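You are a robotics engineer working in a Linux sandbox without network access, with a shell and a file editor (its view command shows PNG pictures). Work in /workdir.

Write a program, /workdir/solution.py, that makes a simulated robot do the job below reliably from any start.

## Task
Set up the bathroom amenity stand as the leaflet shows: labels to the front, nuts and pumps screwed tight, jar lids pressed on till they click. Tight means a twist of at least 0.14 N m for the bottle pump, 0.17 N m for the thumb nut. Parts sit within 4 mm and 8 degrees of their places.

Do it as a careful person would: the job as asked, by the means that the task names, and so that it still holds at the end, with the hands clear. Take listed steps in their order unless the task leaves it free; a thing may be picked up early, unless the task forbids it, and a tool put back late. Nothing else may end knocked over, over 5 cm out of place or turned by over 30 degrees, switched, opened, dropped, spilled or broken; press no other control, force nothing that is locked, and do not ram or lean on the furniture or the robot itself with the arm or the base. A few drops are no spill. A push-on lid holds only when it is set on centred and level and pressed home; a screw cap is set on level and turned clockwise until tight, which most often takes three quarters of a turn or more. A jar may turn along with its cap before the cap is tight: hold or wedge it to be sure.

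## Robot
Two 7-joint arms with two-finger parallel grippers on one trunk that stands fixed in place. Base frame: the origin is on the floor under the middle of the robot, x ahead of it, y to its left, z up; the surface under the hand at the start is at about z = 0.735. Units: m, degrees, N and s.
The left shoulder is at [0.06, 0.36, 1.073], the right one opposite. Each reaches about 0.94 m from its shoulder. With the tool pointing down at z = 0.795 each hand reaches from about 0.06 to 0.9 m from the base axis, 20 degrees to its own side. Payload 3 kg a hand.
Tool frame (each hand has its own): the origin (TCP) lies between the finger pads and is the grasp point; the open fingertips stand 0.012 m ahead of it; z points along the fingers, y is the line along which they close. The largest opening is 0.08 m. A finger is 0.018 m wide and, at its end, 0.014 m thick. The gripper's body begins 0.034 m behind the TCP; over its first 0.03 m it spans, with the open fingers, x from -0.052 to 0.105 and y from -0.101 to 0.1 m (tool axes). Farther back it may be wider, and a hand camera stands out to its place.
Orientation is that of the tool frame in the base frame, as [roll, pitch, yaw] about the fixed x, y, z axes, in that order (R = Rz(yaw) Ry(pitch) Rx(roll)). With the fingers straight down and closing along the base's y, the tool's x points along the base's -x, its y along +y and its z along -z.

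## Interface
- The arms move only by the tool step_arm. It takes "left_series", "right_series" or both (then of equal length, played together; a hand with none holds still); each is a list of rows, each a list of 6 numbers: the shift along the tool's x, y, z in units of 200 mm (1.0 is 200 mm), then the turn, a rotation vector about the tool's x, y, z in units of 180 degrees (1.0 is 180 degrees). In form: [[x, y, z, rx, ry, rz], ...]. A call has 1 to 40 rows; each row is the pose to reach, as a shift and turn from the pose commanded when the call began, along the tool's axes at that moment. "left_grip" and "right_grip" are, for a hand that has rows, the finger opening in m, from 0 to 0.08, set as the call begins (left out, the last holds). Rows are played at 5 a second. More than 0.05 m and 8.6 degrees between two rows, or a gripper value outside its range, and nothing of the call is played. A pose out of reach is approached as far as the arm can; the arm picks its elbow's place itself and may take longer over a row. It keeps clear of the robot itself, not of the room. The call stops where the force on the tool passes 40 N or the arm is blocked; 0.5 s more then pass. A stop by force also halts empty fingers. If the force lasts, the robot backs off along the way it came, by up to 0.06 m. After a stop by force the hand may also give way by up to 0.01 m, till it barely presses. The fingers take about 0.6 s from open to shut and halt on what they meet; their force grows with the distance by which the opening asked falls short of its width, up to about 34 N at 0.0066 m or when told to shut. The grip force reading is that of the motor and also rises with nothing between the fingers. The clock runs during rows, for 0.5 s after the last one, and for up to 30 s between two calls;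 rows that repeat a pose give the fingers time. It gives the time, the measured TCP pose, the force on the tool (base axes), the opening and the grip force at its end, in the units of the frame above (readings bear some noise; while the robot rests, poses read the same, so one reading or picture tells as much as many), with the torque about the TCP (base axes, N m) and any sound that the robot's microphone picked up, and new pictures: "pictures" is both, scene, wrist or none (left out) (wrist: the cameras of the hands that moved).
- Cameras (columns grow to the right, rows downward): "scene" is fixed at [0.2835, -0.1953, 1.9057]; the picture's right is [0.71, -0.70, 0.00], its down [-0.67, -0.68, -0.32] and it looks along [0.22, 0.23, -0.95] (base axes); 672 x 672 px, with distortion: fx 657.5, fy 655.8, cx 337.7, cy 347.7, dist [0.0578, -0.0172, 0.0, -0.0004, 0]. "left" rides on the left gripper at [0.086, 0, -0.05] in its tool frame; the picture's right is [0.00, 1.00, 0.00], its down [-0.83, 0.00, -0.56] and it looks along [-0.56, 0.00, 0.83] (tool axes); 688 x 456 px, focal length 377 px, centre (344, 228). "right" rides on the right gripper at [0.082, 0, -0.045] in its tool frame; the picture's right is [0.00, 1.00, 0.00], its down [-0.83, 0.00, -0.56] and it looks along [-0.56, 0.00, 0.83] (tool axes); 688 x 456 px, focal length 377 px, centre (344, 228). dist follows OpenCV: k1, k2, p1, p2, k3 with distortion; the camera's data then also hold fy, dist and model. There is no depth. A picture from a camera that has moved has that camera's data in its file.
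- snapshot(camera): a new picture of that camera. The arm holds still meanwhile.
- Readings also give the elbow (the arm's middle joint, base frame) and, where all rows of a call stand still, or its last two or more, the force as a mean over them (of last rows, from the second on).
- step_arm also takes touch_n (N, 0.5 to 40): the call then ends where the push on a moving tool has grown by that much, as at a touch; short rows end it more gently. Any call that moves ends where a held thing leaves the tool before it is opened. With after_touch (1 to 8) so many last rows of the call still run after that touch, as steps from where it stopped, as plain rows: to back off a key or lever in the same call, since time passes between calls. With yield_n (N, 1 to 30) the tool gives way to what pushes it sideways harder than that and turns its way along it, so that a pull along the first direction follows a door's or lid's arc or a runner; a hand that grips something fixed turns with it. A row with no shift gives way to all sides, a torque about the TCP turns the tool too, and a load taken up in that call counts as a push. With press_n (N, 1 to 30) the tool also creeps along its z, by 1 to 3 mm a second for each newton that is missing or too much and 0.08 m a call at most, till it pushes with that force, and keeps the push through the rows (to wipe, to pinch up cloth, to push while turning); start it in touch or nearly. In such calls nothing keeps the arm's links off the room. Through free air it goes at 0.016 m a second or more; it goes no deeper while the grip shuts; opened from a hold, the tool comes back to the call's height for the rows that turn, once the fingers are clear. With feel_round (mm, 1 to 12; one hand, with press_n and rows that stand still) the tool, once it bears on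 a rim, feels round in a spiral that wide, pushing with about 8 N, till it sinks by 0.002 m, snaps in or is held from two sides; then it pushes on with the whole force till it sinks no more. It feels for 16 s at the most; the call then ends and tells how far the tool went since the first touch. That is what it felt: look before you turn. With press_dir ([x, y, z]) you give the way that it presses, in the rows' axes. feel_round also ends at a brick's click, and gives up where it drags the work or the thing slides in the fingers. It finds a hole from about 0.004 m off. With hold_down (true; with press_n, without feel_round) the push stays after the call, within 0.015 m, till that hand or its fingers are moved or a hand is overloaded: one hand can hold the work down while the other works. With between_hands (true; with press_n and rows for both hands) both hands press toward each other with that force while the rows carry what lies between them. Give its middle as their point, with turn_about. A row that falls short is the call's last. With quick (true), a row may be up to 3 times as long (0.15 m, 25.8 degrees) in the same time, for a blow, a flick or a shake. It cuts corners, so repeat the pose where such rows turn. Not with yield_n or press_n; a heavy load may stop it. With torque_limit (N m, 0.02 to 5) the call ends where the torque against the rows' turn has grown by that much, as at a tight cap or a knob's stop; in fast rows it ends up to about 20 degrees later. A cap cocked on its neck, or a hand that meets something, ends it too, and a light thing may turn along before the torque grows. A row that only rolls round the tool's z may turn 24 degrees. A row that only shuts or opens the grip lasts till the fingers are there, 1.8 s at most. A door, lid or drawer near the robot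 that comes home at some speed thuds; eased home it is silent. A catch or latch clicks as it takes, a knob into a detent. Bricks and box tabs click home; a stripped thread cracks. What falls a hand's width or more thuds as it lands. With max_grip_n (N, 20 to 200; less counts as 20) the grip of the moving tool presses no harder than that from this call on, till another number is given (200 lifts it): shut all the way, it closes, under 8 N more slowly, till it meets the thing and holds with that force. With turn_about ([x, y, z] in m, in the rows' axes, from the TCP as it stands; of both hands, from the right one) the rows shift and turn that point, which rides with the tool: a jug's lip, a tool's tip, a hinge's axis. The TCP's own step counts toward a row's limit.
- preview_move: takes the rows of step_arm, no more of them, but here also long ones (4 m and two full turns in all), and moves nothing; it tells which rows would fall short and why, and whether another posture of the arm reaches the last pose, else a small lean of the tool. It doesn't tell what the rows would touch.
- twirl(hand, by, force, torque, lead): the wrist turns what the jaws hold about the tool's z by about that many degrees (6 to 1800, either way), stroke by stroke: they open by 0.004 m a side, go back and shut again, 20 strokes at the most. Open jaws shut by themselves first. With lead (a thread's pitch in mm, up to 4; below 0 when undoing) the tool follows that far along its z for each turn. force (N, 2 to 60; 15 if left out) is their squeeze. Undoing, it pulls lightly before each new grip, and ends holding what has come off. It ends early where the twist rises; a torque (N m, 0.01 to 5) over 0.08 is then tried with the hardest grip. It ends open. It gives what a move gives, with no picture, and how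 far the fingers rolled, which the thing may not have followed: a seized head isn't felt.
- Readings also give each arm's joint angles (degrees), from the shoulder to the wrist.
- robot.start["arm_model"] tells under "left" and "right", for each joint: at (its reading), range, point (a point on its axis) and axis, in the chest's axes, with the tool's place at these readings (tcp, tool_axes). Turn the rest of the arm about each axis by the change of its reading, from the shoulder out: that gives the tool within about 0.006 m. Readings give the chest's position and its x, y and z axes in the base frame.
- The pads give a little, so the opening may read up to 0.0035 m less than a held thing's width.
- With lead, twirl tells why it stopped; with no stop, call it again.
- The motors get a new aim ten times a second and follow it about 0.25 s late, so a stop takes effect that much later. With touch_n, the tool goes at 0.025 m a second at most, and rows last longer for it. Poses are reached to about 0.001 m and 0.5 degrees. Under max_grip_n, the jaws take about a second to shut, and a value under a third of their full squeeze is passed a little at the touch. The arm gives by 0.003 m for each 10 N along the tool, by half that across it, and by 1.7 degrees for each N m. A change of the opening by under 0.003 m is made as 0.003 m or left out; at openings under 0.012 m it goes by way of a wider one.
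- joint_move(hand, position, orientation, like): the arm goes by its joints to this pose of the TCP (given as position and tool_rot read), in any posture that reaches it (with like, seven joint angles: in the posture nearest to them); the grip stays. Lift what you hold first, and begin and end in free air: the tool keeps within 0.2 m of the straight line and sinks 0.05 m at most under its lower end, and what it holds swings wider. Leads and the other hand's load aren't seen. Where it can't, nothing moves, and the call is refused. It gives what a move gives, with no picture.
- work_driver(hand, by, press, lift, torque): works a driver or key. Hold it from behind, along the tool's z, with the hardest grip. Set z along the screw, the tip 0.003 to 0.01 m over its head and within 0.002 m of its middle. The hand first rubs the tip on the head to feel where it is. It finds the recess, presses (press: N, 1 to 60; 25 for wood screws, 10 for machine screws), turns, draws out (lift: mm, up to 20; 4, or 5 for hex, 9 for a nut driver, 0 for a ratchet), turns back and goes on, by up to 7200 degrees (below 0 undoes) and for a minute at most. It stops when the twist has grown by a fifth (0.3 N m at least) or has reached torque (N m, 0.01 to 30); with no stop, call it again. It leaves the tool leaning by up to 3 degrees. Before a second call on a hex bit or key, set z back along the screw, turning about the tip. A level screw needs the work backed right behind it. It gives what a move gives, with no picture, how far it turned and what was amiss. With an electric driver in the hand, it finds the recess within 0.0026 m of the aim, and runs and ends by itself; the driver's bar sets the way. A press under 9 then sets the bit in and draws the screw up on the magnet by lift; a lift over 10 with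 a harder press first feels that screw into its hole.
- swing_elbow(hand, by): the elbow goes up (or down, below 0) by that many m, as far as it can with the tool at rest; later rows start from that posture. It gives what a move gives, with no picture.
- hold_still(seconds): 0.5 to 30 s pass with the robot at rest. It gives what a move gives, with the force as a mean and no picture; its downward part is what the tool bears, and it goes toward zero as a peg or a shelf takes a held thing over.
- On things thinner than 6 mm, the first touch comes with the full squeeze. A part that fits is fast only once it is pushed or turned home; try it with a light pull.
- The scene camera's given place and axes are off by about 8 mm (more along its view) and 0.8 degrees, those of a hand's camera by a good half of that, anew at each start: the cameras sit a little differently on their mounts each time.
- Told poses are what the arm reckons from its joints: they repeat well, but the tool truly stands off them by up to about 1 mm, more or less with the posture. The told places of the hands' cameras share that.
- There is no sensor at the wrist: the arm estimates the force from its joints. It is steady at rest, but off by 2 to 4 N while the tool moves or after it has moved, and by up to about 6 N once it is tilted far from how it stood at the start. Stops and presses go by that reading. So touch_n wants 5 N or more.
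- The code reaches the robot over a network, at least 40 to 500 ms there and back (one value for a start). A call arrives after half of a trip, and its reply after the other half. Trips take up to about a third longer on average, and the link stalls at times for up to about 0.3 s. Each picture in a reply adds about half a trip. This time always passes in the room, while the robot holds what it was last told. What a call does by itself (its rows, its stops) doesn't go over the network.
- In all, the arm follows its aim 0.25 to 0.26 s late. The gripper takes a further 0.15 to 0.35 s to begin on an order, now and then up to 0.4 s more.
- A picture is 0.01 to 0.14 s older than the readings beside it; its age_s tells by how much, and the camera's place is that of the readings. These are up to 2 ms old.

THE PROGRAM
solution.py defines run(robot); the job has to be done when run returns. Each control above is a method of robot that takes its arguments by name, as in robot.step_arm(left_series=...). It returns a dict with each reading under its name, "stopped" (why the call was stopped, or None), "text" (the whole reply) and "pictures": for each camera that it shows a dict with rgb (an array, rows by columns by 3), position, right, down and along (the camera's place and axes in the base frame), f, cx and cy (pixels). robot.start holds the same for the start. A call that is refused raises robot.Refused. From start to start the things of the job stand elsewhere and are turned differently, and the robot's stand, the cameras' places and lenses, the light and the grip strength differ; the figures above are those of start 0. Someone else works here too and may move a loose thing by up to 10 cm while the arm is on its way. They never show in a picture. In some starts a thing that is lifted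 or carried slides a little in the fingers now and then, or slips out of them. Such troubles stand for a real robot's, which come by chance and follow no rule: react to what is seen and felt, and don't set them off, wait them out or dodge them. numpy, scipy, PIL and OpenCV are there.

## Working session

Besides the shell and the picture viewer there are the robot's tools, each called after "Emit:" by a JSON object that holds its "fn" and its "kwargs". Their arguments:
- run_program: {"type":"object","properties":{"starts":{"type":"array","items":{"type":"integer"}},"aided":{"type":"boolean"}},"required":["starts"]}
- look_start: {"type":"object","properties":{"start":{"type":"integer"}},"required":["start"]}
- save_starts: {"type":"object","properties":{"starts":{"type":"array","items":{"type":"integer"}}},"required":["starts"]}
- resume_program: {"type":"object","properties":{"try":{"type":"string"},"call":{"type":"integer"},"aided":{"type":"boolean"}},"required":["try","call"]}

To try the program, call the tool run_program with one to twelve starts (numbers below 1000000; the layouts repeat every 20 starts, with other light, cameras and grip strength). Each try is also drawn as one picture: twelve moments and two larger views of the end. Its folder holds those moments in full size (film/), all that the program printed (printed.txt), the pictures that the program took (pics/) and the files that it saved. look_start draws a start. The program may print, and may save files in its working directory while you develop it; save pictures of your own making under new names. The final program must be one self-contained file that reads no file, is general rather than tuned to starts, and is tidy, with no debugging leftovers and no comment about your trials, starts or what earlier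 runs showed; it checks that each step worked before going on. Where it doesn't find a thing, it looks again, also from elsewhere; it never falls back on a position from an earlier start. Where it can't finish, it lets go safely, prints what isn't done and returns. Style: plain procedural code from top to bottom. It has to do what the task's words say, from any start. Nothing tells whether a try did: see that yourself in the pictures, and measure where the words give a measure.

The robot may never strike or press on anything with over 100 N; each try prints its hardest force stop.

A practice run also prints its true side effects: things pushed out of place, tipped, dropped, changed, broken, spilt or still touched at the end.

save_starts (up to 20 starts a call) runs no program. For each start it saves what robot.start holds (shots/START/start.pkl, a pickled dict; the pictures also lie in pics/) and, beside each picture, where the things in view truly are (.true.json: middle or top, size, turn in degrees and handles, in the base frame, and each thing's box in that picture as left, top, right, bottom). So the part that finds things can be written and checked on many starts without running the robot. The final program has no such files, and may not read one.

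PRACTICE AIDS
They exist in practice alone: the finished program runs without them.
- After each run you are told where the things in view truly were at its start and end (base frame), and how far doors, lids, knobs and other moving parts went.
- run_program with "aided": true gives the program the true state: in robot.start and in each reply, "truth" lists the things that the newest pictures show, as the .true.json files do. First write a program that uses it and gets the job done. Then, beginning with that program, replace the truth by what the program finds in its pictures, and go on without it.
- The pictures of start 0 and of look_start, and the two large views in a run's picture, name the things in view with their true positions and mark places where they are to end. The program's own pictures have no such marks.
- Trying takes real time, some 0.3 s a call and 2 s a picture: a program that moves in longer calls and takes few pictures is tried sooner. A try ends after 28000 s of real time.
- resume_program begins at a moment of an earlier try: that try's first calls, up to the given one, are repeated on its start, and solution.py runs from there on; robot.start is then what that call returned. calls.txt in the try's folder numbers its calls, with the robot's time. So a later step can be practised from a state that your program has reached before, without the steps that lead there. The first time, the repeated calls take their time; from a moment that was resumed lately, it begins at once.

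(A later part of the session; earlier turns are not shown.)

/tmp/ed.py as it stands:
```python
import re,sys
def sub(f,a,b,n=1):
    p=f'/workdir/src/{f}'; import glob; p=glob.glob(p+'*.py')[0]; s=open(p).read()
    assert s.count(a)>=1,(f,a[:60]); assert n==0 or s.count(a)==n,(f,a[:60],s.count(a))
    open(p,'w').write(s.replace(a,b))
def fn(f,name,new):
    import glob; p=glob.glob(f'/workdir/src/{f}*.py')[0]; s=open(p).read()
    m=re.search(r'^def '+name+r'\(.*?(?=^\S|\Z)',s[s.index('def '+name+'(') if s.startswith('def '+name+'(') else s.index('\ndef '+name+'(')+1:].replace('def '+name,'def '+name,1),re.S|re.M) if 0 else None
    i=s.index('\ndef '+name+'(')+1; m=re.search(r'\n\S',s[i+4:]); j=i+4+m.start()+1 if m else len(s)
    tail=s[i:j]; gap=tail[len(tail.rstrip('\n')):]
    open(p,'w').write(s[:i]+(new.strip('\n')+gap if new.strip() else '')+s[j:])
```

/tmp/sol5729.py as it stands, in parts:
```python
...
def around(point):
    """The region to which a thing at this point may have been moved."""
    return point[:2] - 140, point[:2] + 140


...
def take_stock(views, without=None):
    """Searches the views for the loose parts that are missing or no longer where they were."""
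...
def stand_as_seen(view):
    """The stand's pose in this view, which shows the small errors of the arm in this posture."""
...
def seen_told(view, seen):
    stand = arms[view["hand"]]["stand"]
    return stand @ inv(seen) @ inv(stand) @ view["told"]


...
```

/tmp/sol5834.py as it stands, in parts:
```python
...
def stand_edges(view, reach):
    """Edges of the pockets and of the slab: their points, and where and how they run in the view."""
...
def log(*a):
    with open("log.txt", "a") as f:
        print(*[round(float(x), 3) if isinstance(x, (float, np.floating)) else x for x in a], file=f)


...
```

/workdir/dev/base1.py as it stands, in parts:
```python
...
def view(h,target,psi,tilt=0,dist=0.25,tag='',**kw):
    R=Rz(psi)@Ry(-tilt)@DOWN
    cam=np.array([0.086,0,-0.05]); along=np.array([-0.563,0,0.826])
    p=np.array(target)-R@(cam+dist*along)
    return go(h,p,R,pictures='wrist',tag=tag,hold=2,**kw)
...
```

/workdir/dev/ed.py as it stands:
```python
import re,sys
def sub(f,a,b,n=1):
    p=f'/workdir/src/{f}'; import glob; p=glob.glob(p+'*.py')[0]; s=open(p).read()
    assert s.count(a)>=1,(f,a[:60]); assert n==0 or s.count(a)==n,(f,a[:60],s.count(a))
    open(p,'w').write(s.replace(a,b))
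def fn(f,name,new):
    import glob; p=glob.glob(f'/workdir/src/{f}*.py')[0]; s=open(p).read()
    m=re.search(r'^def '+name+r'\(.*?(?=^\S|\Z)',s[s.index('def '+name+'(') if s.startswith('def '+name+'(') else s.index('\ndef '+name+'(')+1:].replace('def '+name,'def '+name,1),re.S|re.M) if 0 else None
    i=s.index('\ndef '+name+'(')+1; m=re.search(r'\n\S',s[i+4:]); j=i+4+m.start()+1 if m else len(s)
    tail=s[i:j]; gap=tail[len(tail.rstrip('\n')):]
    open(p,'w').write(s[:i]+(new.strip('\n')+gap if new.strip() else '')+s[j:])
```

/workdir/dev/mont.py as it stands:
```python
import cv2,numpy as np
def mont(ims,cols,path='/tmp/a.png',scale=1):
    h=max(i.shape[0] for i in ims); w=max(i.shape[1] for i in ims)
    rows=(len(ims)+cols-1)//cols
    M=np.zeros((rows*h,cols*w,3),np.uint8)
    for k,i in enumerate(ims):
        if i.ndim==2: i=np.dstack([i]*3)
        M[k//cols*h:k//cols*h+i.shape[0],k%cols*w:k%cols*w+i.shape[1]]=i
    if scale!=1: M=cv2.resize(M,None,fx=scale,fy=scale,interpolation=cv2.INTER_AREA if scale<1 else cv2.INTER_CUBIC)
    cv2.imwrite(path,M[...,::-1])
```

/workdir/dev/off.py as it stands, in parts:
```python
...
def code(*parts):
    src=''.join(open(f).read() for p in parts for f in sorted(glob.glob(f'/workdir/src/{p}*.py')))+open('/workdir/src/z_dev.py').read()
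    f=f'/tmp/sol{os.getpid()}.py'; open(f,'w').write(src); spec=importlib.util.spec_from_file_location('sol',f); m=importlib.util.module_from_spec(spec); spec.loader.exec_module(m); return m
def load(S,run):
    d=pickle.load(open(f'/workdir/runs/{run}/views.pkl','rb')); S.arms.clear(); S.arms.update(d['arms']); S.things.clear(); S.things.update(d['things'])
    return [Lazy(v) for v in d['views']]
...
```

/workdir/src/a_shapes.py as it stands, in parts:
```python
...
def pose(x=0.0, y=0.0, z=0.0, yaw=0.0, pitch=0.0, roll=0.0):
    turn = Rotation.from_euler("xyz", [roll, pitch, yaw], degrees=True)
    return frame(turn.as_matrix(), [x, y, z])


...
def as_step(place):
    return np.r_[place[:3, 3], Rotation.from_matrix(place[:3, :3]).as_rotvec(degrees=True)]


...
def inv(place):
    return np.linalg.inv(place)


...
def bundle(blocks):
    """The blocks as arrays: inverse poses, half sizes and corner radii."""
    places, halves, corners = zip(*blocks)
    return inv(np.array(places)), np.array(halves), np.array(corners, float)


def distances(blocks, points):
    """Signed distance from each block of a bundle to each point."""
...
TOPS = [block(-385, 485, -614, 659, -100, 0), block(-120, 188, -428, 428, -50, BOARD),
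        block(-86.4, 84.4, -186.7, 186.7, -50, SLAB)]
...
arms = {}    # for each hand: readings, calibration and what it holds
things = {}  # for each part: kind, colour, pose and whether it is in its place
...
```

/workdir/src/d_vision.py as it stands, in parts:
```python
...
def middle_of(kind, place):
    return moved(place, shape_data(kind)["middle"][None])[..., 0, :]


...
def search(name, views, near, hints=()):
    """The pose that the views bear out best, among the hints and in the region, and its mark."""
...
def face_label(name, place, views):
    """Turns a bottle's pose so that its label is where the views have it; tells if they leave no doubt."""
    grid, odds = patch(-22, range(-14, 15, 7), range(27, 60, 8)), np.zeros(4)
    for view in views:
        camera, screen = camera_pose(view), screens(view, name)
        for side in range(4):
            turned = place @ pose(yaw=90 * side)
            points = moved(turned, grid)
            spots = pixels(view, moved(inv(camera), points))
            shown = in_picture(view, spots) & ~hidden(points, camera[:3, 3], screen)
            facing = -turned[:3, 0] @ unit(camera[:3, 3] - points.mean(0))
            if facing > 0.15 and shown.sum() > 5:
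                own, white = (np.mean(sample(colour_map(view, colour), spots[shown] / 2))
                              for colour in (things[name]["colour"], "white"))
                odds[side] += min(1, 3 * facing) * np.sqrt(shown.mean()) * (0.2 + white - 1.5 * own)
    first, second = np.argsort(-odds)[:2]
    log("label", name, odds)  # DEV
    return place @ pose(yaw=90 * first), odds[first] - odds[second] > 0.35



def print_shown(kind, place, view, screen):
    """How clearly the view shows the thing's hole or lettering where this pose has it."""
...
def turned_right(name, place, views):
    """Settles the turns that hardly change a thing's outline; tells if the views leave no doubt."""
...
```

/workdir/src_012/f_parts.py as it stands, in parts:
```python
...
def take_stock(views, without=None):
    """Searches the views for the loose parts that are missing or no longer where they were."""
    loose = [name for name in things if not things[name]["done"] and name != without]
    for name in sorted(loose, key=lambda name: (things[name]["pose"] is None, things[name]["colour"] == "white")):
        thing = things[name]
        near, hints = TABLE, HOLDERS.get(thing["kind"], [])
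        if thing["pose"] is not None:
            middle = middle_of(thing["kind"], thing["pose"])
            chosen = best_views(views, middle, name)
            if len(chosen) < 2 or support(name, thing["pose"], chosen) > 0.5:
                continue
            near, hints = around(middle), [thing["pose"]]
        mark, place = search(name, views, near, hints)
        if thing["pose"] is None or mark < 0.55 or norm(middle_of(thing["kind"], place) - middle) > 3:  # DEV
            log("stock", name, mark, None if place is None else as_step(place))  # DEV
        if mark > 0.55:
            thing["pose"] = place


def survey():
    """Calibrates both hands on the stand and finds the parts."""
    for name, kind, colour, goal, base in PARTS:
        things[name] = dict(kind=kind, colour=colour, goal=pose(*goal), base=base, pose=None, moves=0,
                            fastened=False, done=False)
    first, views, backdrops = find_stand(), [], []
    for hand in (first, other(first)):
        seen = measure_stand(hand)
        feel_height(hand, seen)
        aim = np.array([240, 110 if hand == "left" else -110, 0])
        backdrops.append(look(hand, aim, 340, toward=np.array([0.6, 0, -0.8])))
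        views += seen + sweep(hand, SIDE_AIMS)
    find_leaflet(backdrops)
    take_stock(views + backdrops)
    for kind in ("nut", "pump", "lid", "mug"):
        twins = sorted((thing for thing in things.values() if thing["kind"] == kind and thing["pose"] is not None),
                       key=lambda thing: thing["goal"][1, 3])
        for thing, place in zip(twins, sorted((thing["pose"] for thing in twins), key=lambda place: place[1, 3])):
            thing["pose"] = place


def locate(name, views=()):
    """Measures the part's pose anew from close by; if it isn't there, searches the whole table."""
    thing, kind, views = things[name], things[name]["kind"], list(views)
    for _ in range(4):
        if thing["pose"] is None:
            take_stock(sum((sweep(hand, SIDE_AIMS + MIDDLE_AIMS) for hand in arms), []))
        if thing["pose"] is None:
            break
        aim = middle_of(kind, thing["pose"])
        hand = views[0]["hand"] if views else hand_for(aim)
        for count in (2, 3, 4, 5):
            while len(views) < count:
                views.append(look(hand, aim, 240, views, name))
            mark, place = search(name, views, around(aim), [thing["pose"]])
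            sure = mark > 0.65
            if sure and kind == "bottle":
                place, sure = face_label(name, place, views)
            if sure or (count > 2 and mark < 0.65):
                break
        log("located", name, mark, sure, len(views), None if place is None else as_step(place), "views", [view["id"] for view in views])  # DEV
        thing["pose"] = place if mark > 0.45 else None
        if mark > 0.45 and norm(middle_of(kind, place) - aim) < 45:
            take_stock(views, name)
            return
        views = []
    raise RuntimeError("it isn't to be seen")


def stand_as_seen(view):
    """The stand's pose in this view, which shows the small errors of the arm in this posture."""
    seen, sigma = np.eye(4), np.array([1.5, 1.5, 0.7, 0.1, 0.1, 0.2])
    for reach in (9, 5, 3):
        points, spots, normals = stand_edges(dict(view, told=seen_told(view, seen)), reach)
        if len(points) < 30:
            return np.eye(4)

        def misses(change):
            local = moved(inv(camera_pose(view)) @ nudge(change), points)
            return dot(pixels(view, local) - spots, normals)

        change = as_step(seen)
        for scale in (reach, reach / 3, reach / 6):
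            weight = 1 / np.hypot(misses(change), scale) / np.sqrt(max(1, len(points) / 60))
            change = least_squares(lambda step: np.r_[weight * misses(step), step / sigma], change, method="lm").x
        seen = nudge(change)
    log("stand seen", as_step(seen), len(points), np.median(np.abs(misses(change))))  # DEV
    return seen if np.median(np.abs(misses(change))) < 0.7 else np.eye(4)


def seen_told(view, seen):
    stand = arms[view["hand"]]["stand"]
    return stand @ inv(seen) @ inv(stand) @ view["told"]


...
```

```bash
cd /workdir/dev; cat t_niche.py t_hook.py t_flow.py; cat fake.py | head -80
```

```text
"""best achievable clearance for rolled grips and top drags on a lying bottle"""
from off import *
import time
S=code(*'abcdefgh'); np.set_printoptions(precision=1,suppress=True,linewidth=200)
def world(s):
    A,T,wall=pickle.load(open(f'/workdir/dev/world{s}.pkl','rb')); S.arms.clear(); S.arms.update(A); S.things.clear(); S.things.update(T); S.WALLS[3]=wall
    for a in A.values(): a.update(failed=[],holds=None,grip=None,resting=True)
    for t in T.values(): t.update(moves=0,done=False,fastened=False)
    S.link['rooms']={}
def es(f,x0,lo,hi,rng,it=40,n=24):
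    x,fx,s=x0,f(x0),0.15
    for _ in range(it):
        X=np.clip(x+rng.normal(size=(n,len(x)))*(hi-lo)*s*rng.random((n,1)),lo,hi); F=[f(y) for y in X]; i=np.argmax(F)
        if F[i]>fx: x,fx=X[i],F[i]
        else: s*=.75
    return fx,x
if __name__=='__main__':
  for s in map(int,sys.argv[1:]):
    world(s); name=[n for n,t in S.things.items() if t['kind']=='bottle' and t['pose'][2,2]<.5][0]; place=S.things[name]['pose']
    for n,t in S.things.items():
        if n==name: break
        t['pose']=t['goal']
    ax=place[:3,2]; yaw=np.degrees(np.arctan2(ax[1],ax[0])); F=S.pose(*place[:2,3],0,yaw)   # x along bottle
    blocks=S.obstacles('left',[name]); own=S.bundle(S.blocks_of(name,place)); rng=np.random.default_rng(0)
    tips=lambda w:S.hand_points(w)[0][:2*len(S.FINGER)]
    def drag(x):
        u,v,a,b,c,w=x; tool=F@S.nudge([0,0,0,b,c,0])@S.pose(yaw=a)@S.DOWN; P=S.moved(tool,tips(w)); low=P[P[:,2].argmin()]
        return S.shifted(tool,S.moved(F,np.array([[u,v,44.]]))[0]-low),w
    def val(tool,w):
        arm=S.posture('left',tool); g=S.gaps('left',tool,S.hand_points(w),blocks)
        return min(g[3:].min(),g[:3].min()+8,713-arm['span'],154-abs(arm['roll']+45),70-arm['twist'],arm['fold'])
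    lo,hi=np.array([8,-15,-180,-50,-50,0.]),np.array([72,15,180,50,50,80.]); f=lambda x:val(*drag(x)); t0=time.time()
    X=rng.uniform(lo,hi,(2500,6)); Fv=np.array([f(x) for x in X]); R=sorted([es(f,X[i],lo,hi,rng,25,16) for i in np.argsort(-Fv)[:8]],key=lambda r:-r[0])
    for fx,x in R[:4]: t=drag(x)[0]; print(s,'drag',round(fx,1),x,'z',t[:3,2].round(2)*100,'cam',t[:3,0]*100,'span',S.posture('left',t)['span'].round())
    def grip(x,flip):
        u,rho,lean,depth=x; R=F@S.pose(u,0,22)@S.pose(roll=rho)@S.pose(yaw=flip,pitch=lean)@S.DOWN
        w=44*(np.cos(np.radians(rho))+abs(np.sin(np.radians(rho))))-4*abs(np.sin(np.radians(2*rho)))
        return R@S.pose(z=-depth),w+5
    for flip in (0,180):
        lo,hi=np.array([8,-40,-70,-3.]),np.array([72,40,70,22.])
        def f(x):
            t,w=grip(x,flip); tip=(x[3]-12.5)*np.cos(np.radians(x[2]))-9*abs(np.sin(np.radians(x[2])))
            cover=22*(np.cos(np.radians(x[1]))-abs(np.sin(np.radians(x[1]))))-tip   # how far the high finger passes the top edge
            return min(val(t,w),2*(cover-6),S.distances(own,S.moved(t,S.PALM)).min()+3)
        X=rng.uniform(lo,hi,(1000,4)); Fv=np.array([f(x) for x in X]); R=sorted([es(f,X[i],lo,hi,rng,25,16) for i in np.argsort(-Fv)[:4]],key=lambda r:-r[0])
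        print(s,'grip',flip,round(R[0][0],1),R[0][1],round(time.time()-t0),flush=True)
from t_niche import *
for s in map(int,sys.argv[1:]):
    world(s); name=[n for n,t in S.things.items() if t['kind']=='bottle' and t['pose'][2,2]<.5][0]; place=S.things[name]['pose']
    for n,t in S.things.items():
        if n==name: break
        t['pose']=t['goal']
    ax=place[:3,2]; yaw=np.degrees(np.arctan2(ax[1],ax[0])); F=S.pose(*place[:2,3],0,yaw)   # x along bottle
    blocks=S.obstacles('left',[name]); own=S.bundle(S.blocks_of(name,place)); rng=np.random.default_rng(0)
    def hook(x):
        u,v,a,b,c,w=x; tool=F@S.nudge([0,0,0,b,c,0])@S.pose(yaw=a)@S.DOWN; P=S.moved(tool,S.FINGER+[0,w/2,0]); low=P[P[:,2].argmin()]
        return S.shifted(tool,S.moved(F,np.array([[u,v,44.-9]]))[0]-low),w
    def parts(tool,w):
        arm=S.posture('left',tool); g=np.min([S.gaps('left',S.shifted(tool,d),S.hand_points(w),blocks) for d in([0,0,0],[-40,0,0])],0)
        return np.r_[g[3:].min(),g[:3].min()+6,3*S.distances(own,S.moved(tool,S.hand_points(w)[0])).min(),713-arm['span'],154-abs(arm['roll']+45),70-arm['twist'],arm['fold']],g.argmin()
    lo,hi=np.array([8,-50,-180,-50,-50,0.]),np.array([72,-22,180,50,50,80.]); f=lambda x:parts(*hook(x))[0].min(); t0=time.time()
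    X=rng.uniform(lo,hi,(2500,6)); Fv=np.array([f(x) for x in X]); R=sorted([es(f,X[i],lo,hi,rng,30,16) for i in np.argsort(-Fv)[:10]],key=lambda r:-r[0])
    for fx,x in R[:5]: t=hook(x)[0]; print(s,'hook',round(fx,1),x,'z',t[:3,2].round(2)*100,'cam',t[:3,0]*100,parts(*hook(x)))
"""whole job on a kinematic stand-in with perfect vision"""
from off import *
import time,copy
from fake import Fake
def flow(s,verbose=False):
    S=code(*'abcdefgh'); A,T,wall=pickle.load(open(f'/workdir/dev/world{s}.pkl','rb')); W={n:t['pose'] for n,t in T.items()}; out=[]; R=Fake(s); st=dict(width=None,turn=0)
    def log(*a):
        if verbose or a[0] in('TROUBLE','GAVE UP') or (a[0]=='plan' and (a[3]=='relay' or a[4]>3.5)) or 'Traceback' in str(a[0]): out.append(' '.join(f'{x:.1f}' if isinstance(x,float) else str(x) for x in (a[1:5] if a[0]=='plan' else a)))
    S.log=log; S.log_elbow=lambda *a:None; S.log_call=S.log_view=S.save_state=S.dump=lambda *a:None
    def find_stand():
        for h in A: S.arms[h]['stand']=A[h]['stand']
        S.WALLS[3]=wall; return 'left'
    S.find_stand=find_stand; S.measure_stand=lambda h:[]; S.feel_height=S.find_leaflet=lambda *a:None
    def take_view(h):
        t=S.told_pose(h); return dict(hand=h,tool=t,told=t@S.pose(*S.LENS),id=0)
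    S.take_view=take_view
    def stock(v,w=None):
        for n,t in S.things.items():
            if t['pose'] is None: t['pose']=W[n]
    S.take_stock=stock; S.search=lambda n,v,near,h:(1.,h[0]); S.face_label=lambda n,p,v:(p,True); S.fit_pose=lambda n,p,*a:p; S.agreement=lambda *a:(1.,1.); S.stand_as_seen=lambda v:np.eye(4)
    g0=S.grasp
    def grasp(n,m,f=200): st.update(width=m['width'],turn=0); g0(n,m,f)
    r0=S.release
    def release(h,w):
        n=S.arms[h]['holds']; v=r0(h,w)
        if n=='soap' and S.things[n]['pose'][2,3]>20: S.things[n]['pose'][2,3]=20
        return v
    S.release=release
    S.grasp=grasp; S.lower=lambda h,g,d,b:S.glide(h,g,6) or 0
    s0=R.step_arm
    def step(**k):
        h='left' if 'left_series' in k else 'right'; r=s0(**k)
        if k.get(h+'_grip')==0: r[h+'_gripper_width']=(st['width'] or 0)/1000
        q=list(r[h+'_joint angles']); q[6]=float(S.posture(h,S.inv(S.arms[h]['stand'])@S.frame(S.Rotation.from_euler('xyz',r[h+'_tool_rot'],degrees=True).as_matrix(),1000*np.array(r[h+'_position'])))['roll'])*(1 if h=='left' else -1); r[h+'_joint angles']=q
        if 'press_n' in k: r['text']='heard: snap'
        if k.get('touch_n')==7: r['stopped']='touch'
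        return r
    R.step_arm=step; t0=time.time(); S.print=lambda *a:out.append(' '.join(map(str,a))); S.run(R)
    print(s,A['left']['stand'][:2,3].round(),f'cpu {time.time()-t0:.0f} sim {R.t:.0f}:',('\n' if verbose else '; ').join(out),flush=True)
if __name__=='__main__':
    for s in sys.argv[1:]: flow(int(s.rstrip('v')),s.endswith('v'))
"""kinematic stand-in for the robot, to catch plain errors offline"""
import numpy as np,pickle,copy
from scipy.spatial.transform import Rotation as Rot
class Fake:
    class Refused(Exception): pass
    def __init__(s,n):
        s.start=pickle.load(open(f'/workdir/shots/{n}/start.pkl','rb')); s.r=copy.copy(s.start); s.t=0
    def step_arm(s,**k):
        r=s.r=dict(s.r); r['stopped']=None; r['text']=''
        for h in('left','right'):
            if h+'_series' in k:
                rows=np.array(k[h+'_series']); assert 1<=len(rows)<=40
                P=np.vstack([np.zeros(6),rows]); RR=Rot.from_rotvec(P[:,3:]*np.pi)
                assert (np.linalg.norm(np.diff(P[:,:3],axis=0),axis=1)*.2).max()<=.05,'shift'
                d=(RR[:-1].inv()*RR[1:]).as_rotvec(degrees=True)
                assert np.linalg.norm(d,axis=1).max()<=(24 if abs(d[:,:2]).max()<1e-6 else 8.6),'turn'
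                R=Rot.from_euler('xyz',r[h+'_tool_rot'],degrees=True)
                r[h+'_position']=list(np.array(r[h+'_position'])+R.apply(rows[-1,:3]*.2)); r[h+'_tool_rot']=list((R*RR[-1]).as_euler('xyz',degrees=True))
                if h+'_grip' in k: r[h+'_gripper_width']=k[h+'_grip']
                s.t+=len(rows)*.2+.8; r['time_s']=round(s.t,1)
        return r
    def joint_move(s,**k): return s.r
    def hold_still(s,**k): return s.r
```

```bash
cd /workdir/dev; cat off.py t_det.py t_see.py lg.sh
```

```text
import sys,pickle,cv2,json,glob,numpy as np,importlib.util,os
os.chdir('/tmp')
sys.path[:0]=['/workdir/dev']
from mont import mont
def code(*parts):
    src=''.join(open(f).read() for p in parts for f in sorted(glob.glob(f'/workdir/src/{p}*.py')))+open('/workdir/src/z_dev.py').read()
    f=f'/tmp/sol{os.getpid()}.py'; open(f,'w').write(src); spec=importlib.util.spec_from_file_location('sol',f); m=importlib.util.module_from_spec(spec); spec.loader.exec_module(m); return m
def load(S,run):
    d=pickle.load(open(f'/workdir/runs/{run}/views.pkl','rb')); S.arms.clear(); S.arms.update(d['arms']); S.things.clear(); S.things.update(d['things'])
    return [Lazy(v) for v in d['views']]
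class Lazy(dict):
    def __missing__(v,k):
        if k=='load': return (None,None)
        if k=='raw': return cv2.imdecode(v['png'],1)
        if k=='rgb':
            v['rgb']=cv2.GaussianBlur(v['raw'].astype(np.float32),(0,0),0.7); return v['rgb']
        raise KeyError(k)
NAMES={'tooth mug':'mug','cotton bud jar':'jar_b','cotton pad jar':'jar_p','soap dish':'dish','shampoo bottle':'bottle_o','shower gel bottle':'bottle_g','body lotion bottle':'bottle_p','thumb nut':'nut','soap bar':'soap','small sign':'sign','locking bar':'bar','bottle pump':'pump','jar lid':'lid'}
MID=dict(mug=39,jar=26,dish=12,bottle=51,nut=8.5,soap=13,sign=37,bar=4,pump=-18,lid=8.75)
def truth(s):
    T={}
    for f in sorted(glob.glob(f'/workdir/shots/{s%20}/pics/*.true.json')):
        for o in json.load(open(f))['things']:
            if o['name'] in NAMES: T[(o['name'],tuple(o['centre']))]=o
    bar=[k[1] for k in T if k[0]=='locking bar']; pm=[k[1] for k in T if k[0]=='small sign']
    o0=np.r_[np.array(bar[0][:2])-[.155,0] if bar else np.array(pm[0][:2])-[.035,-.405],.735]
    L=[(NAMES[k[0]],(np.array(k[1])-o0)*1e3+([5,0,0] if 'pump' in k[0] else 0),o['yaw']+90,o['tilt']) for k,o in T.items() if k[0]!='jar lid']
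    return L+[('lid',np.array([-60,y,17.75]),0,0) for y in(-245,-320)]
from off import *
import time
S=code('a','b','c','d'); S.log=lambda *a:None
PARTS=[('bottle_o','orange'),('bottle_g','green'),('bottle_p','purple'),('jar_p','pink'),('jar_b','blue'),('soap','yellow'),('sign','teal'),('lid_1','tan'),('lid_2','tan'),('nut_1','brass'),('nut_2','brass'),('pump_1','black'),('pump_2','black'),('pump_3','black'),('bar','white'),('mug_1','white'),('mug_2','white'),('dish','white')]
def prep(run):
    V=load(S,run)
    for h in S.arms:
        S.arms[h].setdefault('gain',np.ones(3,np.float32))
        if run<'009': S.balance_white(h,[v for v in V[:13] if v['hand']==h])
        elif run<'010':
            W=[v for v in V[1:] if v['hand']==h]; S.arms[h]['stand']=S.pose(*S.arms[h]['stand'][:2,3],735); S.arms[h]['mount']=np.eye(4)
            S.calibrate(h,W[:5]+W[15:],(20,16,12,8,5,3,2,2))
    return V
def draw(v,names=None):
    im=np.clip(v['raw']*1.2,0,255).astype(np.uint8)
    for n,t in S.things.items():
        if t['pose'] is None or (names and n not in names): continue
        P,N,_=S.outline(v,t['kind'],t['pose'],S.screens(v,n))
        for u in S.pixels(v,S.moved(S.inv(S.camera_pose(v))@t['pose'],P)): cv2.circle(im,(int(round(u[0])),int(round(u[1]))),0,(255,0,0),1)
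    return im
if __name__=='__main__':
  for s in map(int,sys.argv[1:]):
    V=prep(glob.glob(f'/workdir/runs/00[89]_start{s}')[-1].split('/')[-1]); V=V[:23] if len(V)<30 else V; T=truth(s)
    for n,c in PARTS: S.things[n]=dict(kind=n.split('_')[0],colour=c,pose=None,base=None)
    o=[];t0=time.time()
    for n,c in PARTS:
        k=n.split('_')[0]; H={'bar':[S.pose(155,0,21)],'sign':[S.pose(35,-405,9,90)],'pump':[S.pose(145,y,90) for y in (261,323,385)]}.get(k,[])
        m,p=S.search(n,V,((-380,-610),(400,600)),H)
        if k=='bottle' and p is not None:
            p,sure=S.face_label(n,p,S.best_views(V,S.middle_of(k,p),n,8)); o+=[] if sure else ['UNSURE']
        if m>.3: S.things[n]['pose']=p
        k=n.split('_')[0]
        if p is None: o.append(f'{n} NONE'); continue
        ctr=S.moved(p,np.array([[0,0,MID[k]]]))[0]; d,q=min((np.linalg.norm(x[1]-ctr),i) for i,x in enumerate(T) if n.startswith(x[0])); q=T[q]
        tilt=S.angle(p[:3,2],S.UP); dy=(np.degrees(np.arctan2(p[1,0],p[0,0]))-q[2]+180)%360-180
        bad=d>4 or abs(tilt-q[3])>4 or (k=='bottle' and q[3]<30 and abs(dy)>5)
        if bad or m<.75: o.append(f'{n} {m:.2f}'+(f' BAD(d{d:.0f} t{tilt:.0f}/{q[3]} y{dy:.0f} at {ctr.round()})' if bad else ''))
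    print(s,round(time.time()-t0),'; '.join(o),flush=True)
def crop(v,n,size=230,zoom=None,show=True):
    t=S.things[n]; loc=S.moved(S.inv(S.camera_pose(v)),S.middle_of(t['kind'],t['pose'])[None])[0]; c=S.pixels(v,loc)
    sc=zoom or size/2/((S.shape_data(t['kind'])['size']+10)*v['focal']/loc[2])
    im=cv2.warpAffine(np.clip(v['raw']*S.arms[v['hand']]['gain']*1.2,0,255).astype(np.uint8),np.array([[-sc,0,size/2+sc*c[0]],[0,-sc,size/2+sc*c[1]]]),(size,size),flags=cv2.INTER_CUBIC)
    P,N,_=S.outline(v,t['kind'],t['pose'],S.screens(v,n))
    if show:
        for u in S.pixels(v,S.moved(S.inv(S.camera_pose(v))@t['pose'],P)): cv2.circle(im,tuple(np.round(size/2-(u-c)*sc).astype(int)),0,(0,255,255),2)
    cv2.putText(im,'%s %d %.2f %.2f'%(n,v['id'],*S.agreement(n,t['pose'],v)),(2,12),0,.42,(255,0,0),1)
    return im
def set_truth(s):
    cnt={}
    for n,c,y,t in truth(s):
        k=n.split('_')[0]
        if k in('lid','nut','pump','mug'): cnt[k]=cnt.get(k,0)+1; n=f'{k}_{cnt[k]}'
        S.things[n]=dict(kind=k,colour=dict(PARTS)[n],base=None,pose=None if t else S.pose(c[0],c[1],c[2]-MID[k],y))
"""t_see.py run name view[:size] ... : crops with the outline believed in the NEXT view's state"""
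from t_det import *
def state(V,i):
    v=V[min(i+1,len(V)-1)]; S.things.clear(); S.things.update({n:dict(t) for n,t in v['things'].items()})
    w=V[i]
    if w['holds']: S.things[w['holds']]['pose']=S.inv(S.arms[w['hand']]['stand'])@w['tool']@S.inv(w['grip'])
if __name__=='__main__':
    ims=[]
    for spec in sys.argv[1:]:
        run,name,ids=spec.split(':'); V=load(S,run)
        for i in map(int,ids.split(',')): state(V,i); ims.append(crop(V[i],name,260))
    mont(ims,4)
#!/bin/bash
# lg.sh run from-pattern nlines [q]
f=/workdir/runs/$1/log.txt; n=$(grep -n -m1 -E "$2" $f | cut -d: -f1); n=$((n+${5:-0}))
if [ "$4" = q ]; then sed -n "${n},$((n+$3))p" $f | sed -e 's/ F \[[^]]*\]//' -e 's/wNone //' -e 's/  */ /g' | cut -c1-${W:-190}
else sed -n "${n},$((n+$3))p" $f | grep -v '^  e' | sed -e 's/ q \[[^]]*\] model [-0-9]* [-0-9]*//' -e 's/wNone //' -e 's/\[ *-\?0\.0\?1\? *-\?0\.0\?1\? *-1\. *\]//' -e 's/  */ /g' -e 's/; the commanded.*//' -e 's/stopped in row/STOP/' | cut -c1-${W:-170}; fi
```

```bash
cd /workdir/dev; cat > /tmp/e1.py <<'EOF'
import sys; sys.path.insert(0,'/workdir/dev')
from ed import *
sub('d','''odds[first] - odds[second] > 0.35



def print_shown''','''odds[first] - odds[second] > 0.35


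def print_shown''')
sub('f','''    for name in sorted(loose, key=lambda name: (things[name]["pose"] is None, things[name]["colour"] == "white")):
''','''    loose.sort(key=lambda name: (things[name]["pose"] is None, things[name]["colour"] in ("white", "metal")))
    for name in loose:
''')
sub('f','''                            fastened=False, done=False)''','''                            fell=False, fastened=False, done=False)''')
sub('f','''            if sure and kind == "bottle":
                place, sure = face_label(name, place, views)
''','''            if sure:
                place, sure = turned_right(name, place, views)
''')
sub('f','''            take_stock(views, name)
            return
''','''            take_stock(views, name)
            if distances(bundle(TOPS[2:]), place[None, :3, 3] * [1, 1, 0]).min() < 0:
                follow_stand(views)
            return
''')
sub('f','''def seen_told(view, seen):
    stand = arms[view["hand"]]["stand"]
    return stand @ inv(seen) @ inv(stand) @ view["told"]
''','''def follow_stand(views):
    """Moves the frame along with the stand, which may have been nudged."""
    x, y, _, _, _, yaw = np.median([as_step(stand_as_seen(view)) for view in views], 0)
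    for arm in arms.values():
        arm["stand"] = arm["stand"] @ pose(x, y, 0, yaw)
    for thing in things.values():
        if thing["pose"] is not None and not thing["done"]:
            thing["pose"] = inv(pose(x, y, 0, yaw)) @ thing["pose"]
''')
sub('f','''    seen, sigma = np.eye(4), np.array([1.5, 1.5, 0.7, 0.1, 0.1, 0.2])
    for reach in (9, 5, 3):
        points, spots, normals = stand_edges(dict(view, told=seen_told(view, seen)), reach)
''','''    seen, stand, sigma = np.eye(4), arms[view["hand"]]["stand"], np.array([1.5, 1.5, 0.7, 0.1, 0.1, 0.2])
    for reach in (9, 5, 3):
        told = stand @ inv(seen) @ inv(stand) @ view["told"]
        points, spots, normals = stand_edges(dict(view, told=told), reach)
''')
EOF
python3 /tmp/e1.py; tail -c 200 ../src/d_vision.py | cat -A | tail -3; grep -n "located\|offset\|stand seen" /workdir/runs/012_start120/log.txt | sed -n 1,200p | cut -c1-170 | tail -42
```

```text
        return right_way_up(name, place, views)$
    return place, True$
$
1477:offset pink jar's lid 270.259 -53.13 0.005
1489:stand seen [ 1.38  1.33  0.76  0.02 -0.    0.09] 67 0.409
1499:located pink jar's lid 0.939 True 2 [-42.62 -48.8   63.02   1.4   -1.18  28.39] views [241, 242]
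1500:offset pink jar's lid 2.669 0.624 1.816
1512:located pink jar's lid 0.955 True 2 [-42.63 -49.16  63.6    0.78  -1.53  29.21] views [243, 244]
1513:offset pink jar's lid 2.513 1.202 1.699
1521:located right mug 0.942 True 2 [ 146.07 -341.38    9.25   -0.      0.      3.04] views [245, 246]
1522:offset right mug 460.855 -7.645 0.006
1537:stand seen [ 0.89  0.51  0.76 -0.07  0.02  0.1 ] 51 0.232
1546:located right mug 0.804 True 2 [-43.01  78.56  17.22  -0.     0.01 167.42] views [249, 250]
1547:offset right mug 2.064 0.318 0.005
1555:located left mug 0.949 True 2 [ 138.82 -239.37    9.05   -0.      0.     21.31] views [251, 252]
1556:offset left mug 428.767 -7.845 0.004
1569:stand seen [0.66 0.51 0.44 0.   0.01 0.04] 31 0.067
1578:located left mug 0.803 True 2 [-43.63 149.05  17.26   0.     0.01 122.19] views [255, 256]
1579:offset left mug 1.725 0.361 0.007
1589:located soap dish 0.671 True 2 [-157.24  239.99    4.86   -4.73   -5.56   66.2 ] views [257, 258]
1590:offset soap dish 388.747 -12.041 66.597
1610:located soap dish 0.785 True 2 [-204.72   99.26   -0.03    0.     -0.      0.  ] views [261, 262]
1611:offset soap dish 281.226 -16.93 0.002
1638:located soap dish 0.68 True 3 [ -44.11 -131.76   16.75    0.     -0.     -0.37] views [265, 266, 267]
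1639:offset soap dish 0.997 -0.152 0.366
1647:located soap 1.049 True 2 [ -65.64 -445.62    6.     11.41  -12.73   83.99] views [268, 269]
1648:offset soap 314.096 -13.899 85.715
1667:located soap 1.048 True 2 [ -55.94 -383.23   27.27  -55.43   77.07   55.43] views [271, 272]
1668:offset soap 251.264 7.369 109.931
1676:located soap 1.055 True 2 [ -55.73 -383.17   27.28  -55.38   77.1    55.38] views [273, 274]
1677:offset soap 251.201 7.379 109.896
1685:located soap 1.049 True 2 [ -55.88 -383.51   27.25  -55.42   77.07   55.42] views [275, 276]
1686:offset soap 251.545 7.354 109.927
1694:located soap 1.049 True 2 [ -55.67 -383.3    27.28  -55.24   77.16   55.25] views [277, 278]
1695:offset soap 251.329 7.377 109.807
1703:located soap 1.055 True 2 [ -55.99 -383.27   27.27  -55.16   77.2    55.16] views [279, 280]
1704:offset soap 251.312 7.373 109.75
1712:located soap 1.047 True 2 [ -55.88 -383.27   27.18  -55.37   77.1    55.37] views [281, 282]
1713:offset soap 251.301 7.276 109.893
1721:located soap 1.054 True 2 [ -55.74 -383.36   27.21  -55.4    77.08   55.41] views [283, 284]
1722:offset soap 251.391 7.308 109.915
1730:located soap 1.06 True 2 [ -55.75 -383.42   27.16  -55.51   77.03   55.51] views [285, 286]
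1731:offset soap 251.446 7.263 109.984
1739:located soap 1.06 True 2 [ -55.61 -383.4    27.27  -55.44   77.06   55.45] views [287, 288]
1740:offset soap 251.428 7.373 109.941
```

```bash
cd /workdir/dev; cat > t_loc.py <<'EOF'
"""t_loc.py run pattern [fell]: redo the logged locates with the present code"""
from off import *
import re,time
S=code(*'abcdef'); L=[]; S.log=lambda *a:L.append(a)
run,pat=sys.argv[1:3]; V=load(S,run); G={p[0]:p for p in S.PARTS}
for line in open(f'/workdir/runs/{run}/log.txt'):
    m=re.match(r'located (.*?) (-?[\d.]+) (True|False) \d+ (.*) views \[(.*)\]',line)
    if not m or not re.search(pat,m[1]): continue
    n=m[1]; ids=list(map(int,m[5].split(','))); W=[V[i] for i in ids]
    S.things.clear(); S.things.update({k:dict(t,colour=G[k][2],goal=S.pose(*G[k][3]),fell=len(sys.argv)>3) for k,t in W[-1]['things'].items()})
    t=S.things[n]; t0=time.time(); L.clear()
    if t['pose'] is None: continue
    mark,p=S.search(n,W,S.around(S.middle_of(t['kind'],t['pose'])),[t['pose']]); sure=None
    if mark>.65: p,sure=S.turned_right(n,p,W)
    old=np.array(m[4].strip('[]').split(),float) if m[4]!='None' else None
    print(n,ids,'old',m[2],None if old is None else old.round(1),'new',round(mark,2),sure,None if p is None else S.as_step(p).round(1),[l[2:] for l in L if l[0]=='way up'] or '',f'{time.time()-t0:.1f}s',flush=True)
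    for v in W: v.pop('rgb',0); v.pop('colours',0); v.pop('root',0)
EOF
export OMP_NUM_THREADS=1; (for r in 104 109 112; do python3 t_loc.py 012_start$r "bar|sign"; done > /tmp/o1 2>&1 &  for r in 118 120 141 154; do python3 t_loc.py 012_start$r "bar|sign"; done >/tmp/o2 2>&1; wait); cat /tmp/o1 /tmp/o2 | sed -e 's/  */ /g' | cut -c1-170
```

```text
locking bar [23, 24] old 0.797 [154.2 0.5 20. 0. -0. 0.1] new 0.91 True [154.2 0.5 20. 0. -0. 0.1] 0.4s
locking bar [27, 28] old 0.747 [-170.2 19.9 -0.3 0. -0. 0.2] new 0.96 True [-170.2 19.9 -0.3 0. -0. 0.2] 0.3s
locking bar [50, 51, 52] old 0.599 [-170. 19.9 0. -0. 0. 0.1] new 0.9 True [-170. 19.9 0. -0. 0. 0.1] 0.4s
locking bar [55, 56, 57] old 0.472 [44.9 41.9 97.4 0. 0. 0.1] new 0.79 True [44.9 41.9 97.6 0. 0. 0.1] 0.4s
sign [105, 106] old 1.108 [ 34.8 -405.7 9.1 -0. 0. 90. ] new 1.1 True [ 34.8 -405.6 9.1 -0. 0. 89.9] 0.2s
sign [109, 110] old 0.853 [ 44.9 -137.5 21.3 0. -0. -179.2] new 0.95 True [ 45. -137.4 16.9 0. -0. -179.3] 0.2s
sign [119, 120] old 1.073 [ 37.1 -405.5 9.1 -0. 0. 90.1] new 1.08 True [ 37.1 -405.4 9.1 -0. 0. 90. ] 0.2s
sign [123, 124] old 0.786 [ 45.1 -138.7 9.5 -0. 0. -1.4] new 0.76 True [ 44.3 -140.9 9.1 -3.3 0.8 -2.5] 0.2s
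sign [126, 127] old 0.902 [ 41.6 -139. 8.6 -0. -0. -0.6] new 0.84 True [ 43.2 -139. 12.3 -0. 0. 0. ] 0.2s
sign [130, 131] old 0.903 [ 44.6 -137.4 19.9 0. -0. 0.5] new 0.86 True [ 44.6 -137.4 16.9 -0. -0. 0.3] 0.2s
Traceback (most recent call last):
 File "/workdir/dev/t_loc.py", line 5, in <module>
 run,pat=sys.argv[1:3]; V=load(S,run); G={p[0]:p for p in S.PARTS}
 ~~~~^^^^^^^
 File "/workdir/dev/off.py", line 9, in load
 d=pickle.load(open(f'/workdir/runs/{run}/views.pkl','rb')); S.arms.clear(); S.arms.update(d['arms']); S.things.clear(); S.things.update(d['things'])
 ~~~~^^^^^^^^^^^^^^^^^^^^^^^^^^^^^^^^^^^^^^^
FileNotFoundError: [Errno 2] No such file or directory: '/workdir/runs/012_start109/views.pkl'
locking bar [23, 24] old 0.878 [154.2 -0.2 20.6 -0. -0. 0. ] new 1.08 True [154.3 -0.2 20.6 -0. -0. 0.1] 0.3s
locking bar [27, 28, 29] old 0.666 [-169.1 -72.7 -0.3 0. 0. 0. ] new 1.04 True [-169.1 -72.7 -0.3 0. 0. 0. ] 0.4s
locking bar [49, 50, 51] old 0.52 [-169.1 -72.6 -0.3 0. 0. 0. ] new 0.9 True [-169.1 -72.6 -0.3 0. 0. 0. ] 0.4s
locking bar [54, 55, 56] old 0.431 [45.8 41.4 97.3 0. 0. -0. ] new 0.78 True [45.8 41.5 97.5 0. 0. -0. ] 0.4s
sign [266, 267] old 1.086 [ 33.8 -405.9 9.2 0. 0. 90.3] new 1.09 True [ 33.8 -405.9 9.2 0. -0. 90.4] 0.2s
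sign [270, 271] old 0.99 [ 44.8 -138.1 9.4 -0. 0. -179.9] new 0.96 True [ 44.7 -137.8 16.7 0. -0. -179.7] 0.2s
sign [274, 275] old 0.781 [ 43.6 -137.3 9.1 0. -0. -179.1] new 0.74 True [ 43.6 -137.3 8.6 0. -0. -179.1] 0.2s
sign [278, 279] old 0.993 [ 44.4 -137.6 20.6 -0. -0. 179.5] new 0.99 True [ 44.3 -137.5 16.9 -0. -0. 179.9] 0.2s
sign [282, 283] old 0.906 [ 44. -139.1 23.4 -0. 0. 179.4] new 0.98 True [ 44.1 -139. 16.8 0. 0. 179.4] 0.2s
sign [287, 288] old 1.007 [ 44.1 -137.6 16. 0. 0. -179.2] new 1.0 True [ 44. -137.5 16.7 0. 0. -179.1] 0.2s
locking bar [23, 24] old 0.953 [154.1 -0.1 20.1 0. -0. -0. ] new 1.06 True [154.1 -0.1 20.1 0. -0. -0. ] 0.3s
locking bar [26, 27] old 0.659 [137.8 -57.2 20.9 -0. 0. 164. ] new 0.38 None [54.4 0.8 56.7 -0. 0. -0. ] 2.7s
locking bar [28, 29, 30] old 0.507 [137.6 -56.8 20.7 0. -0. 164. ] new 0.61 None [137.6 -56.8 20.7 0. 0. 164. ] 0.4s
locking bar [33, 34, 35] old 0.529 [-170.4 69.8 -0.3 0. 0. 180. ] new 0.69 True [-170.4 69.8 -0.3 0. 0. 180. ] 0.4s
locking bar [57, 58] old 0.809 [-170. 136. -0.5 0. 0. -0. ] new 0.61 None [-169.8 71.1 -0.3 -0. -0. -179.9] 0.3s
locking bar [59, 60] old 0.84 [-169.7 136.2 -0.5 -0. -0. 0. ] new 1.01 True [-169.7 136.2 -0.5 -0. -0. 0. ] 0.3s
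locking bar [63, 64, 65] old 0.631 [44. 41.5 97.6 0. 0. -0. ] new 0.79 True [43.9 41.5 97.8 0. 0. -0. ] 0.4s
locking bar [23, 24] old 0.904 [154. 0.5 20.6 -0. 0. 0. ] new 0.98 True [154. 0.5 20.6 -0. 0. 0. ] 0.3s
locking bar [27, 28] old 0.83 [-169.7 -19.9 0.3 -0. -0. 0.1] new 1.04 True [-169.7 -19.9 0.3 -0. -0. 0.1] 0.3s
locking bar [91, 92] old 0.694 [-169. -19.2 -0. 0. 0. 0.1] new 0.94 True [-169. -19.2 -0. 0. 0. 0.1] 0.3s
locking bar [95, 96, 97] old 0.523 [45.3 42. 97.2 -0. 0. 0.2] new 0.78 True [45.3 42.1 97.5 -0. 0. 0.1] 0.4s
sign [176, 177] old 1.097 [ 34.4 -404.5 8.8 -0. 0. 90.2] new 1.1 True [ 34.4 -404.5 8.9 -0. 0. 90.2] 0.2s
sign [180, 181] old 0.965 [ 45.2 -136.7 11.7 0. 0. -179.9] new 1.08 True [ 45.4 -136.5 17. -0. 0. 179.6] 0.2s
sign [185, 186] old 0.983 [ 45.4 -136.2 11.8 0. 0. -179.9] new 1.08 True [ 45.5 -136. 17.1 -0. 0. 179.7] 0.2s
sign [190, 191] old 0.885 [ 46.4 -136. 12.2 -11.2 0.8 179.6] new 0.61 None [ 43.3 -136.5 16.8 -0. 0. -179.8] 0.2s
sign [200, 201] old 1.107 [ 28.6 -404.8 8.9 0. -0. 91.3] new 1.1 True [ 28.5 -404.8 9. -0. 0. 91.3] 0.2s
sign [204, 205] old 0.967 [ 46.2 -136.8 11.6 0. 0. -180. ] new 1.09 True [ 46.3 -136.7 17. -0. 0. 179.6] 0.2s
sign [209, 210] old 0.962 [ 45.8 -135.5 12. 0. 0. -179.4] new 1.03 True [ 46. -135.3 17.2 0. -0. -179.8] 0.2s
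sign [214, 215] old 0.995 [ 46.4 -136.6 17.3 -8.3 0. 179.6] new 0.73 True [ 44.5 -137. 16.9 -0. -0. 179.4] 0.2s
locking bar [23, 24] old 0.884 [154. 0. 20.5 0. 0. -0. ] new 0.96 True [154. 0. 20.5 0. 0. -0. ] 0.3s
locking bar [27, 28] old 0.734 [-239.8 211.8 -0.1 -0. -0. -0. ] new 1.0 True [-239.8 211.8 -0.1 -0. -0. -0. ] 0.3s
locking bar [54, 55] old 0.694 [-239.6 211.7 -0. -0. 0. -0. ] new 0.97 True [-239.6 211.7 -0. -0. 0. -0. ] 0.3s
locking bar [58, 59, 60] old 0.544 [ 45.2 41.9 97.4 -0. -0. -179.9] new 0.75 True [45.1 41.8 97.6 -0. 0. 0.1] 0.4s
locking bar [23, 24] old 0.971 [154. 0.1 20.7 -0. -0. 0. ] new 1.06 True [154. 0.1 20.7 -0. -0. 0. ] 0.3s
locking bar [27, 28] old 0.714 [-170.2 69.4 -0.2 -0. -0. 0.2] new 0.95 True [-170.2 69.4 -0.1 -0. -0. 0.2] 0.3s
locking bar [48, 49] old 0.787 [-170.6 69.9 -0.5 -0. 0. 0.1] new 1.0 True [-170.6 69.9 -0.5 -0. 0. 0.1] 0.2s
locking bar [52, 53, 54] old 0.503 [44.6 41.4 97.4 0. 0. -0.2] new 0.75 True [44.6 41.4 97.6 0. 0. -0.2] 0.4s
sign [101, 102] old 1.061 [ 33.9 -404.9 8.8 -0. 0. 89.6] new 1.06 True [ 33.9 -404.9 8.8 -0. 0. 89.7] 0.2s
sign [105, 106] old 0.893 [ 43.9 -137.8 24.1 0.6 -0.2 -179.8] new 0.91 True [ 43.5 -137.6 16.8 0. 0. -179.4] 0.2s
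sign [113, 114] old 0.986 [ 43.2 -138.7 16.6 -0. -0. 179.6] new 0.97 True [ 43.2 -138.7 16.8 -0. -0. 179.6] 0.2s
```

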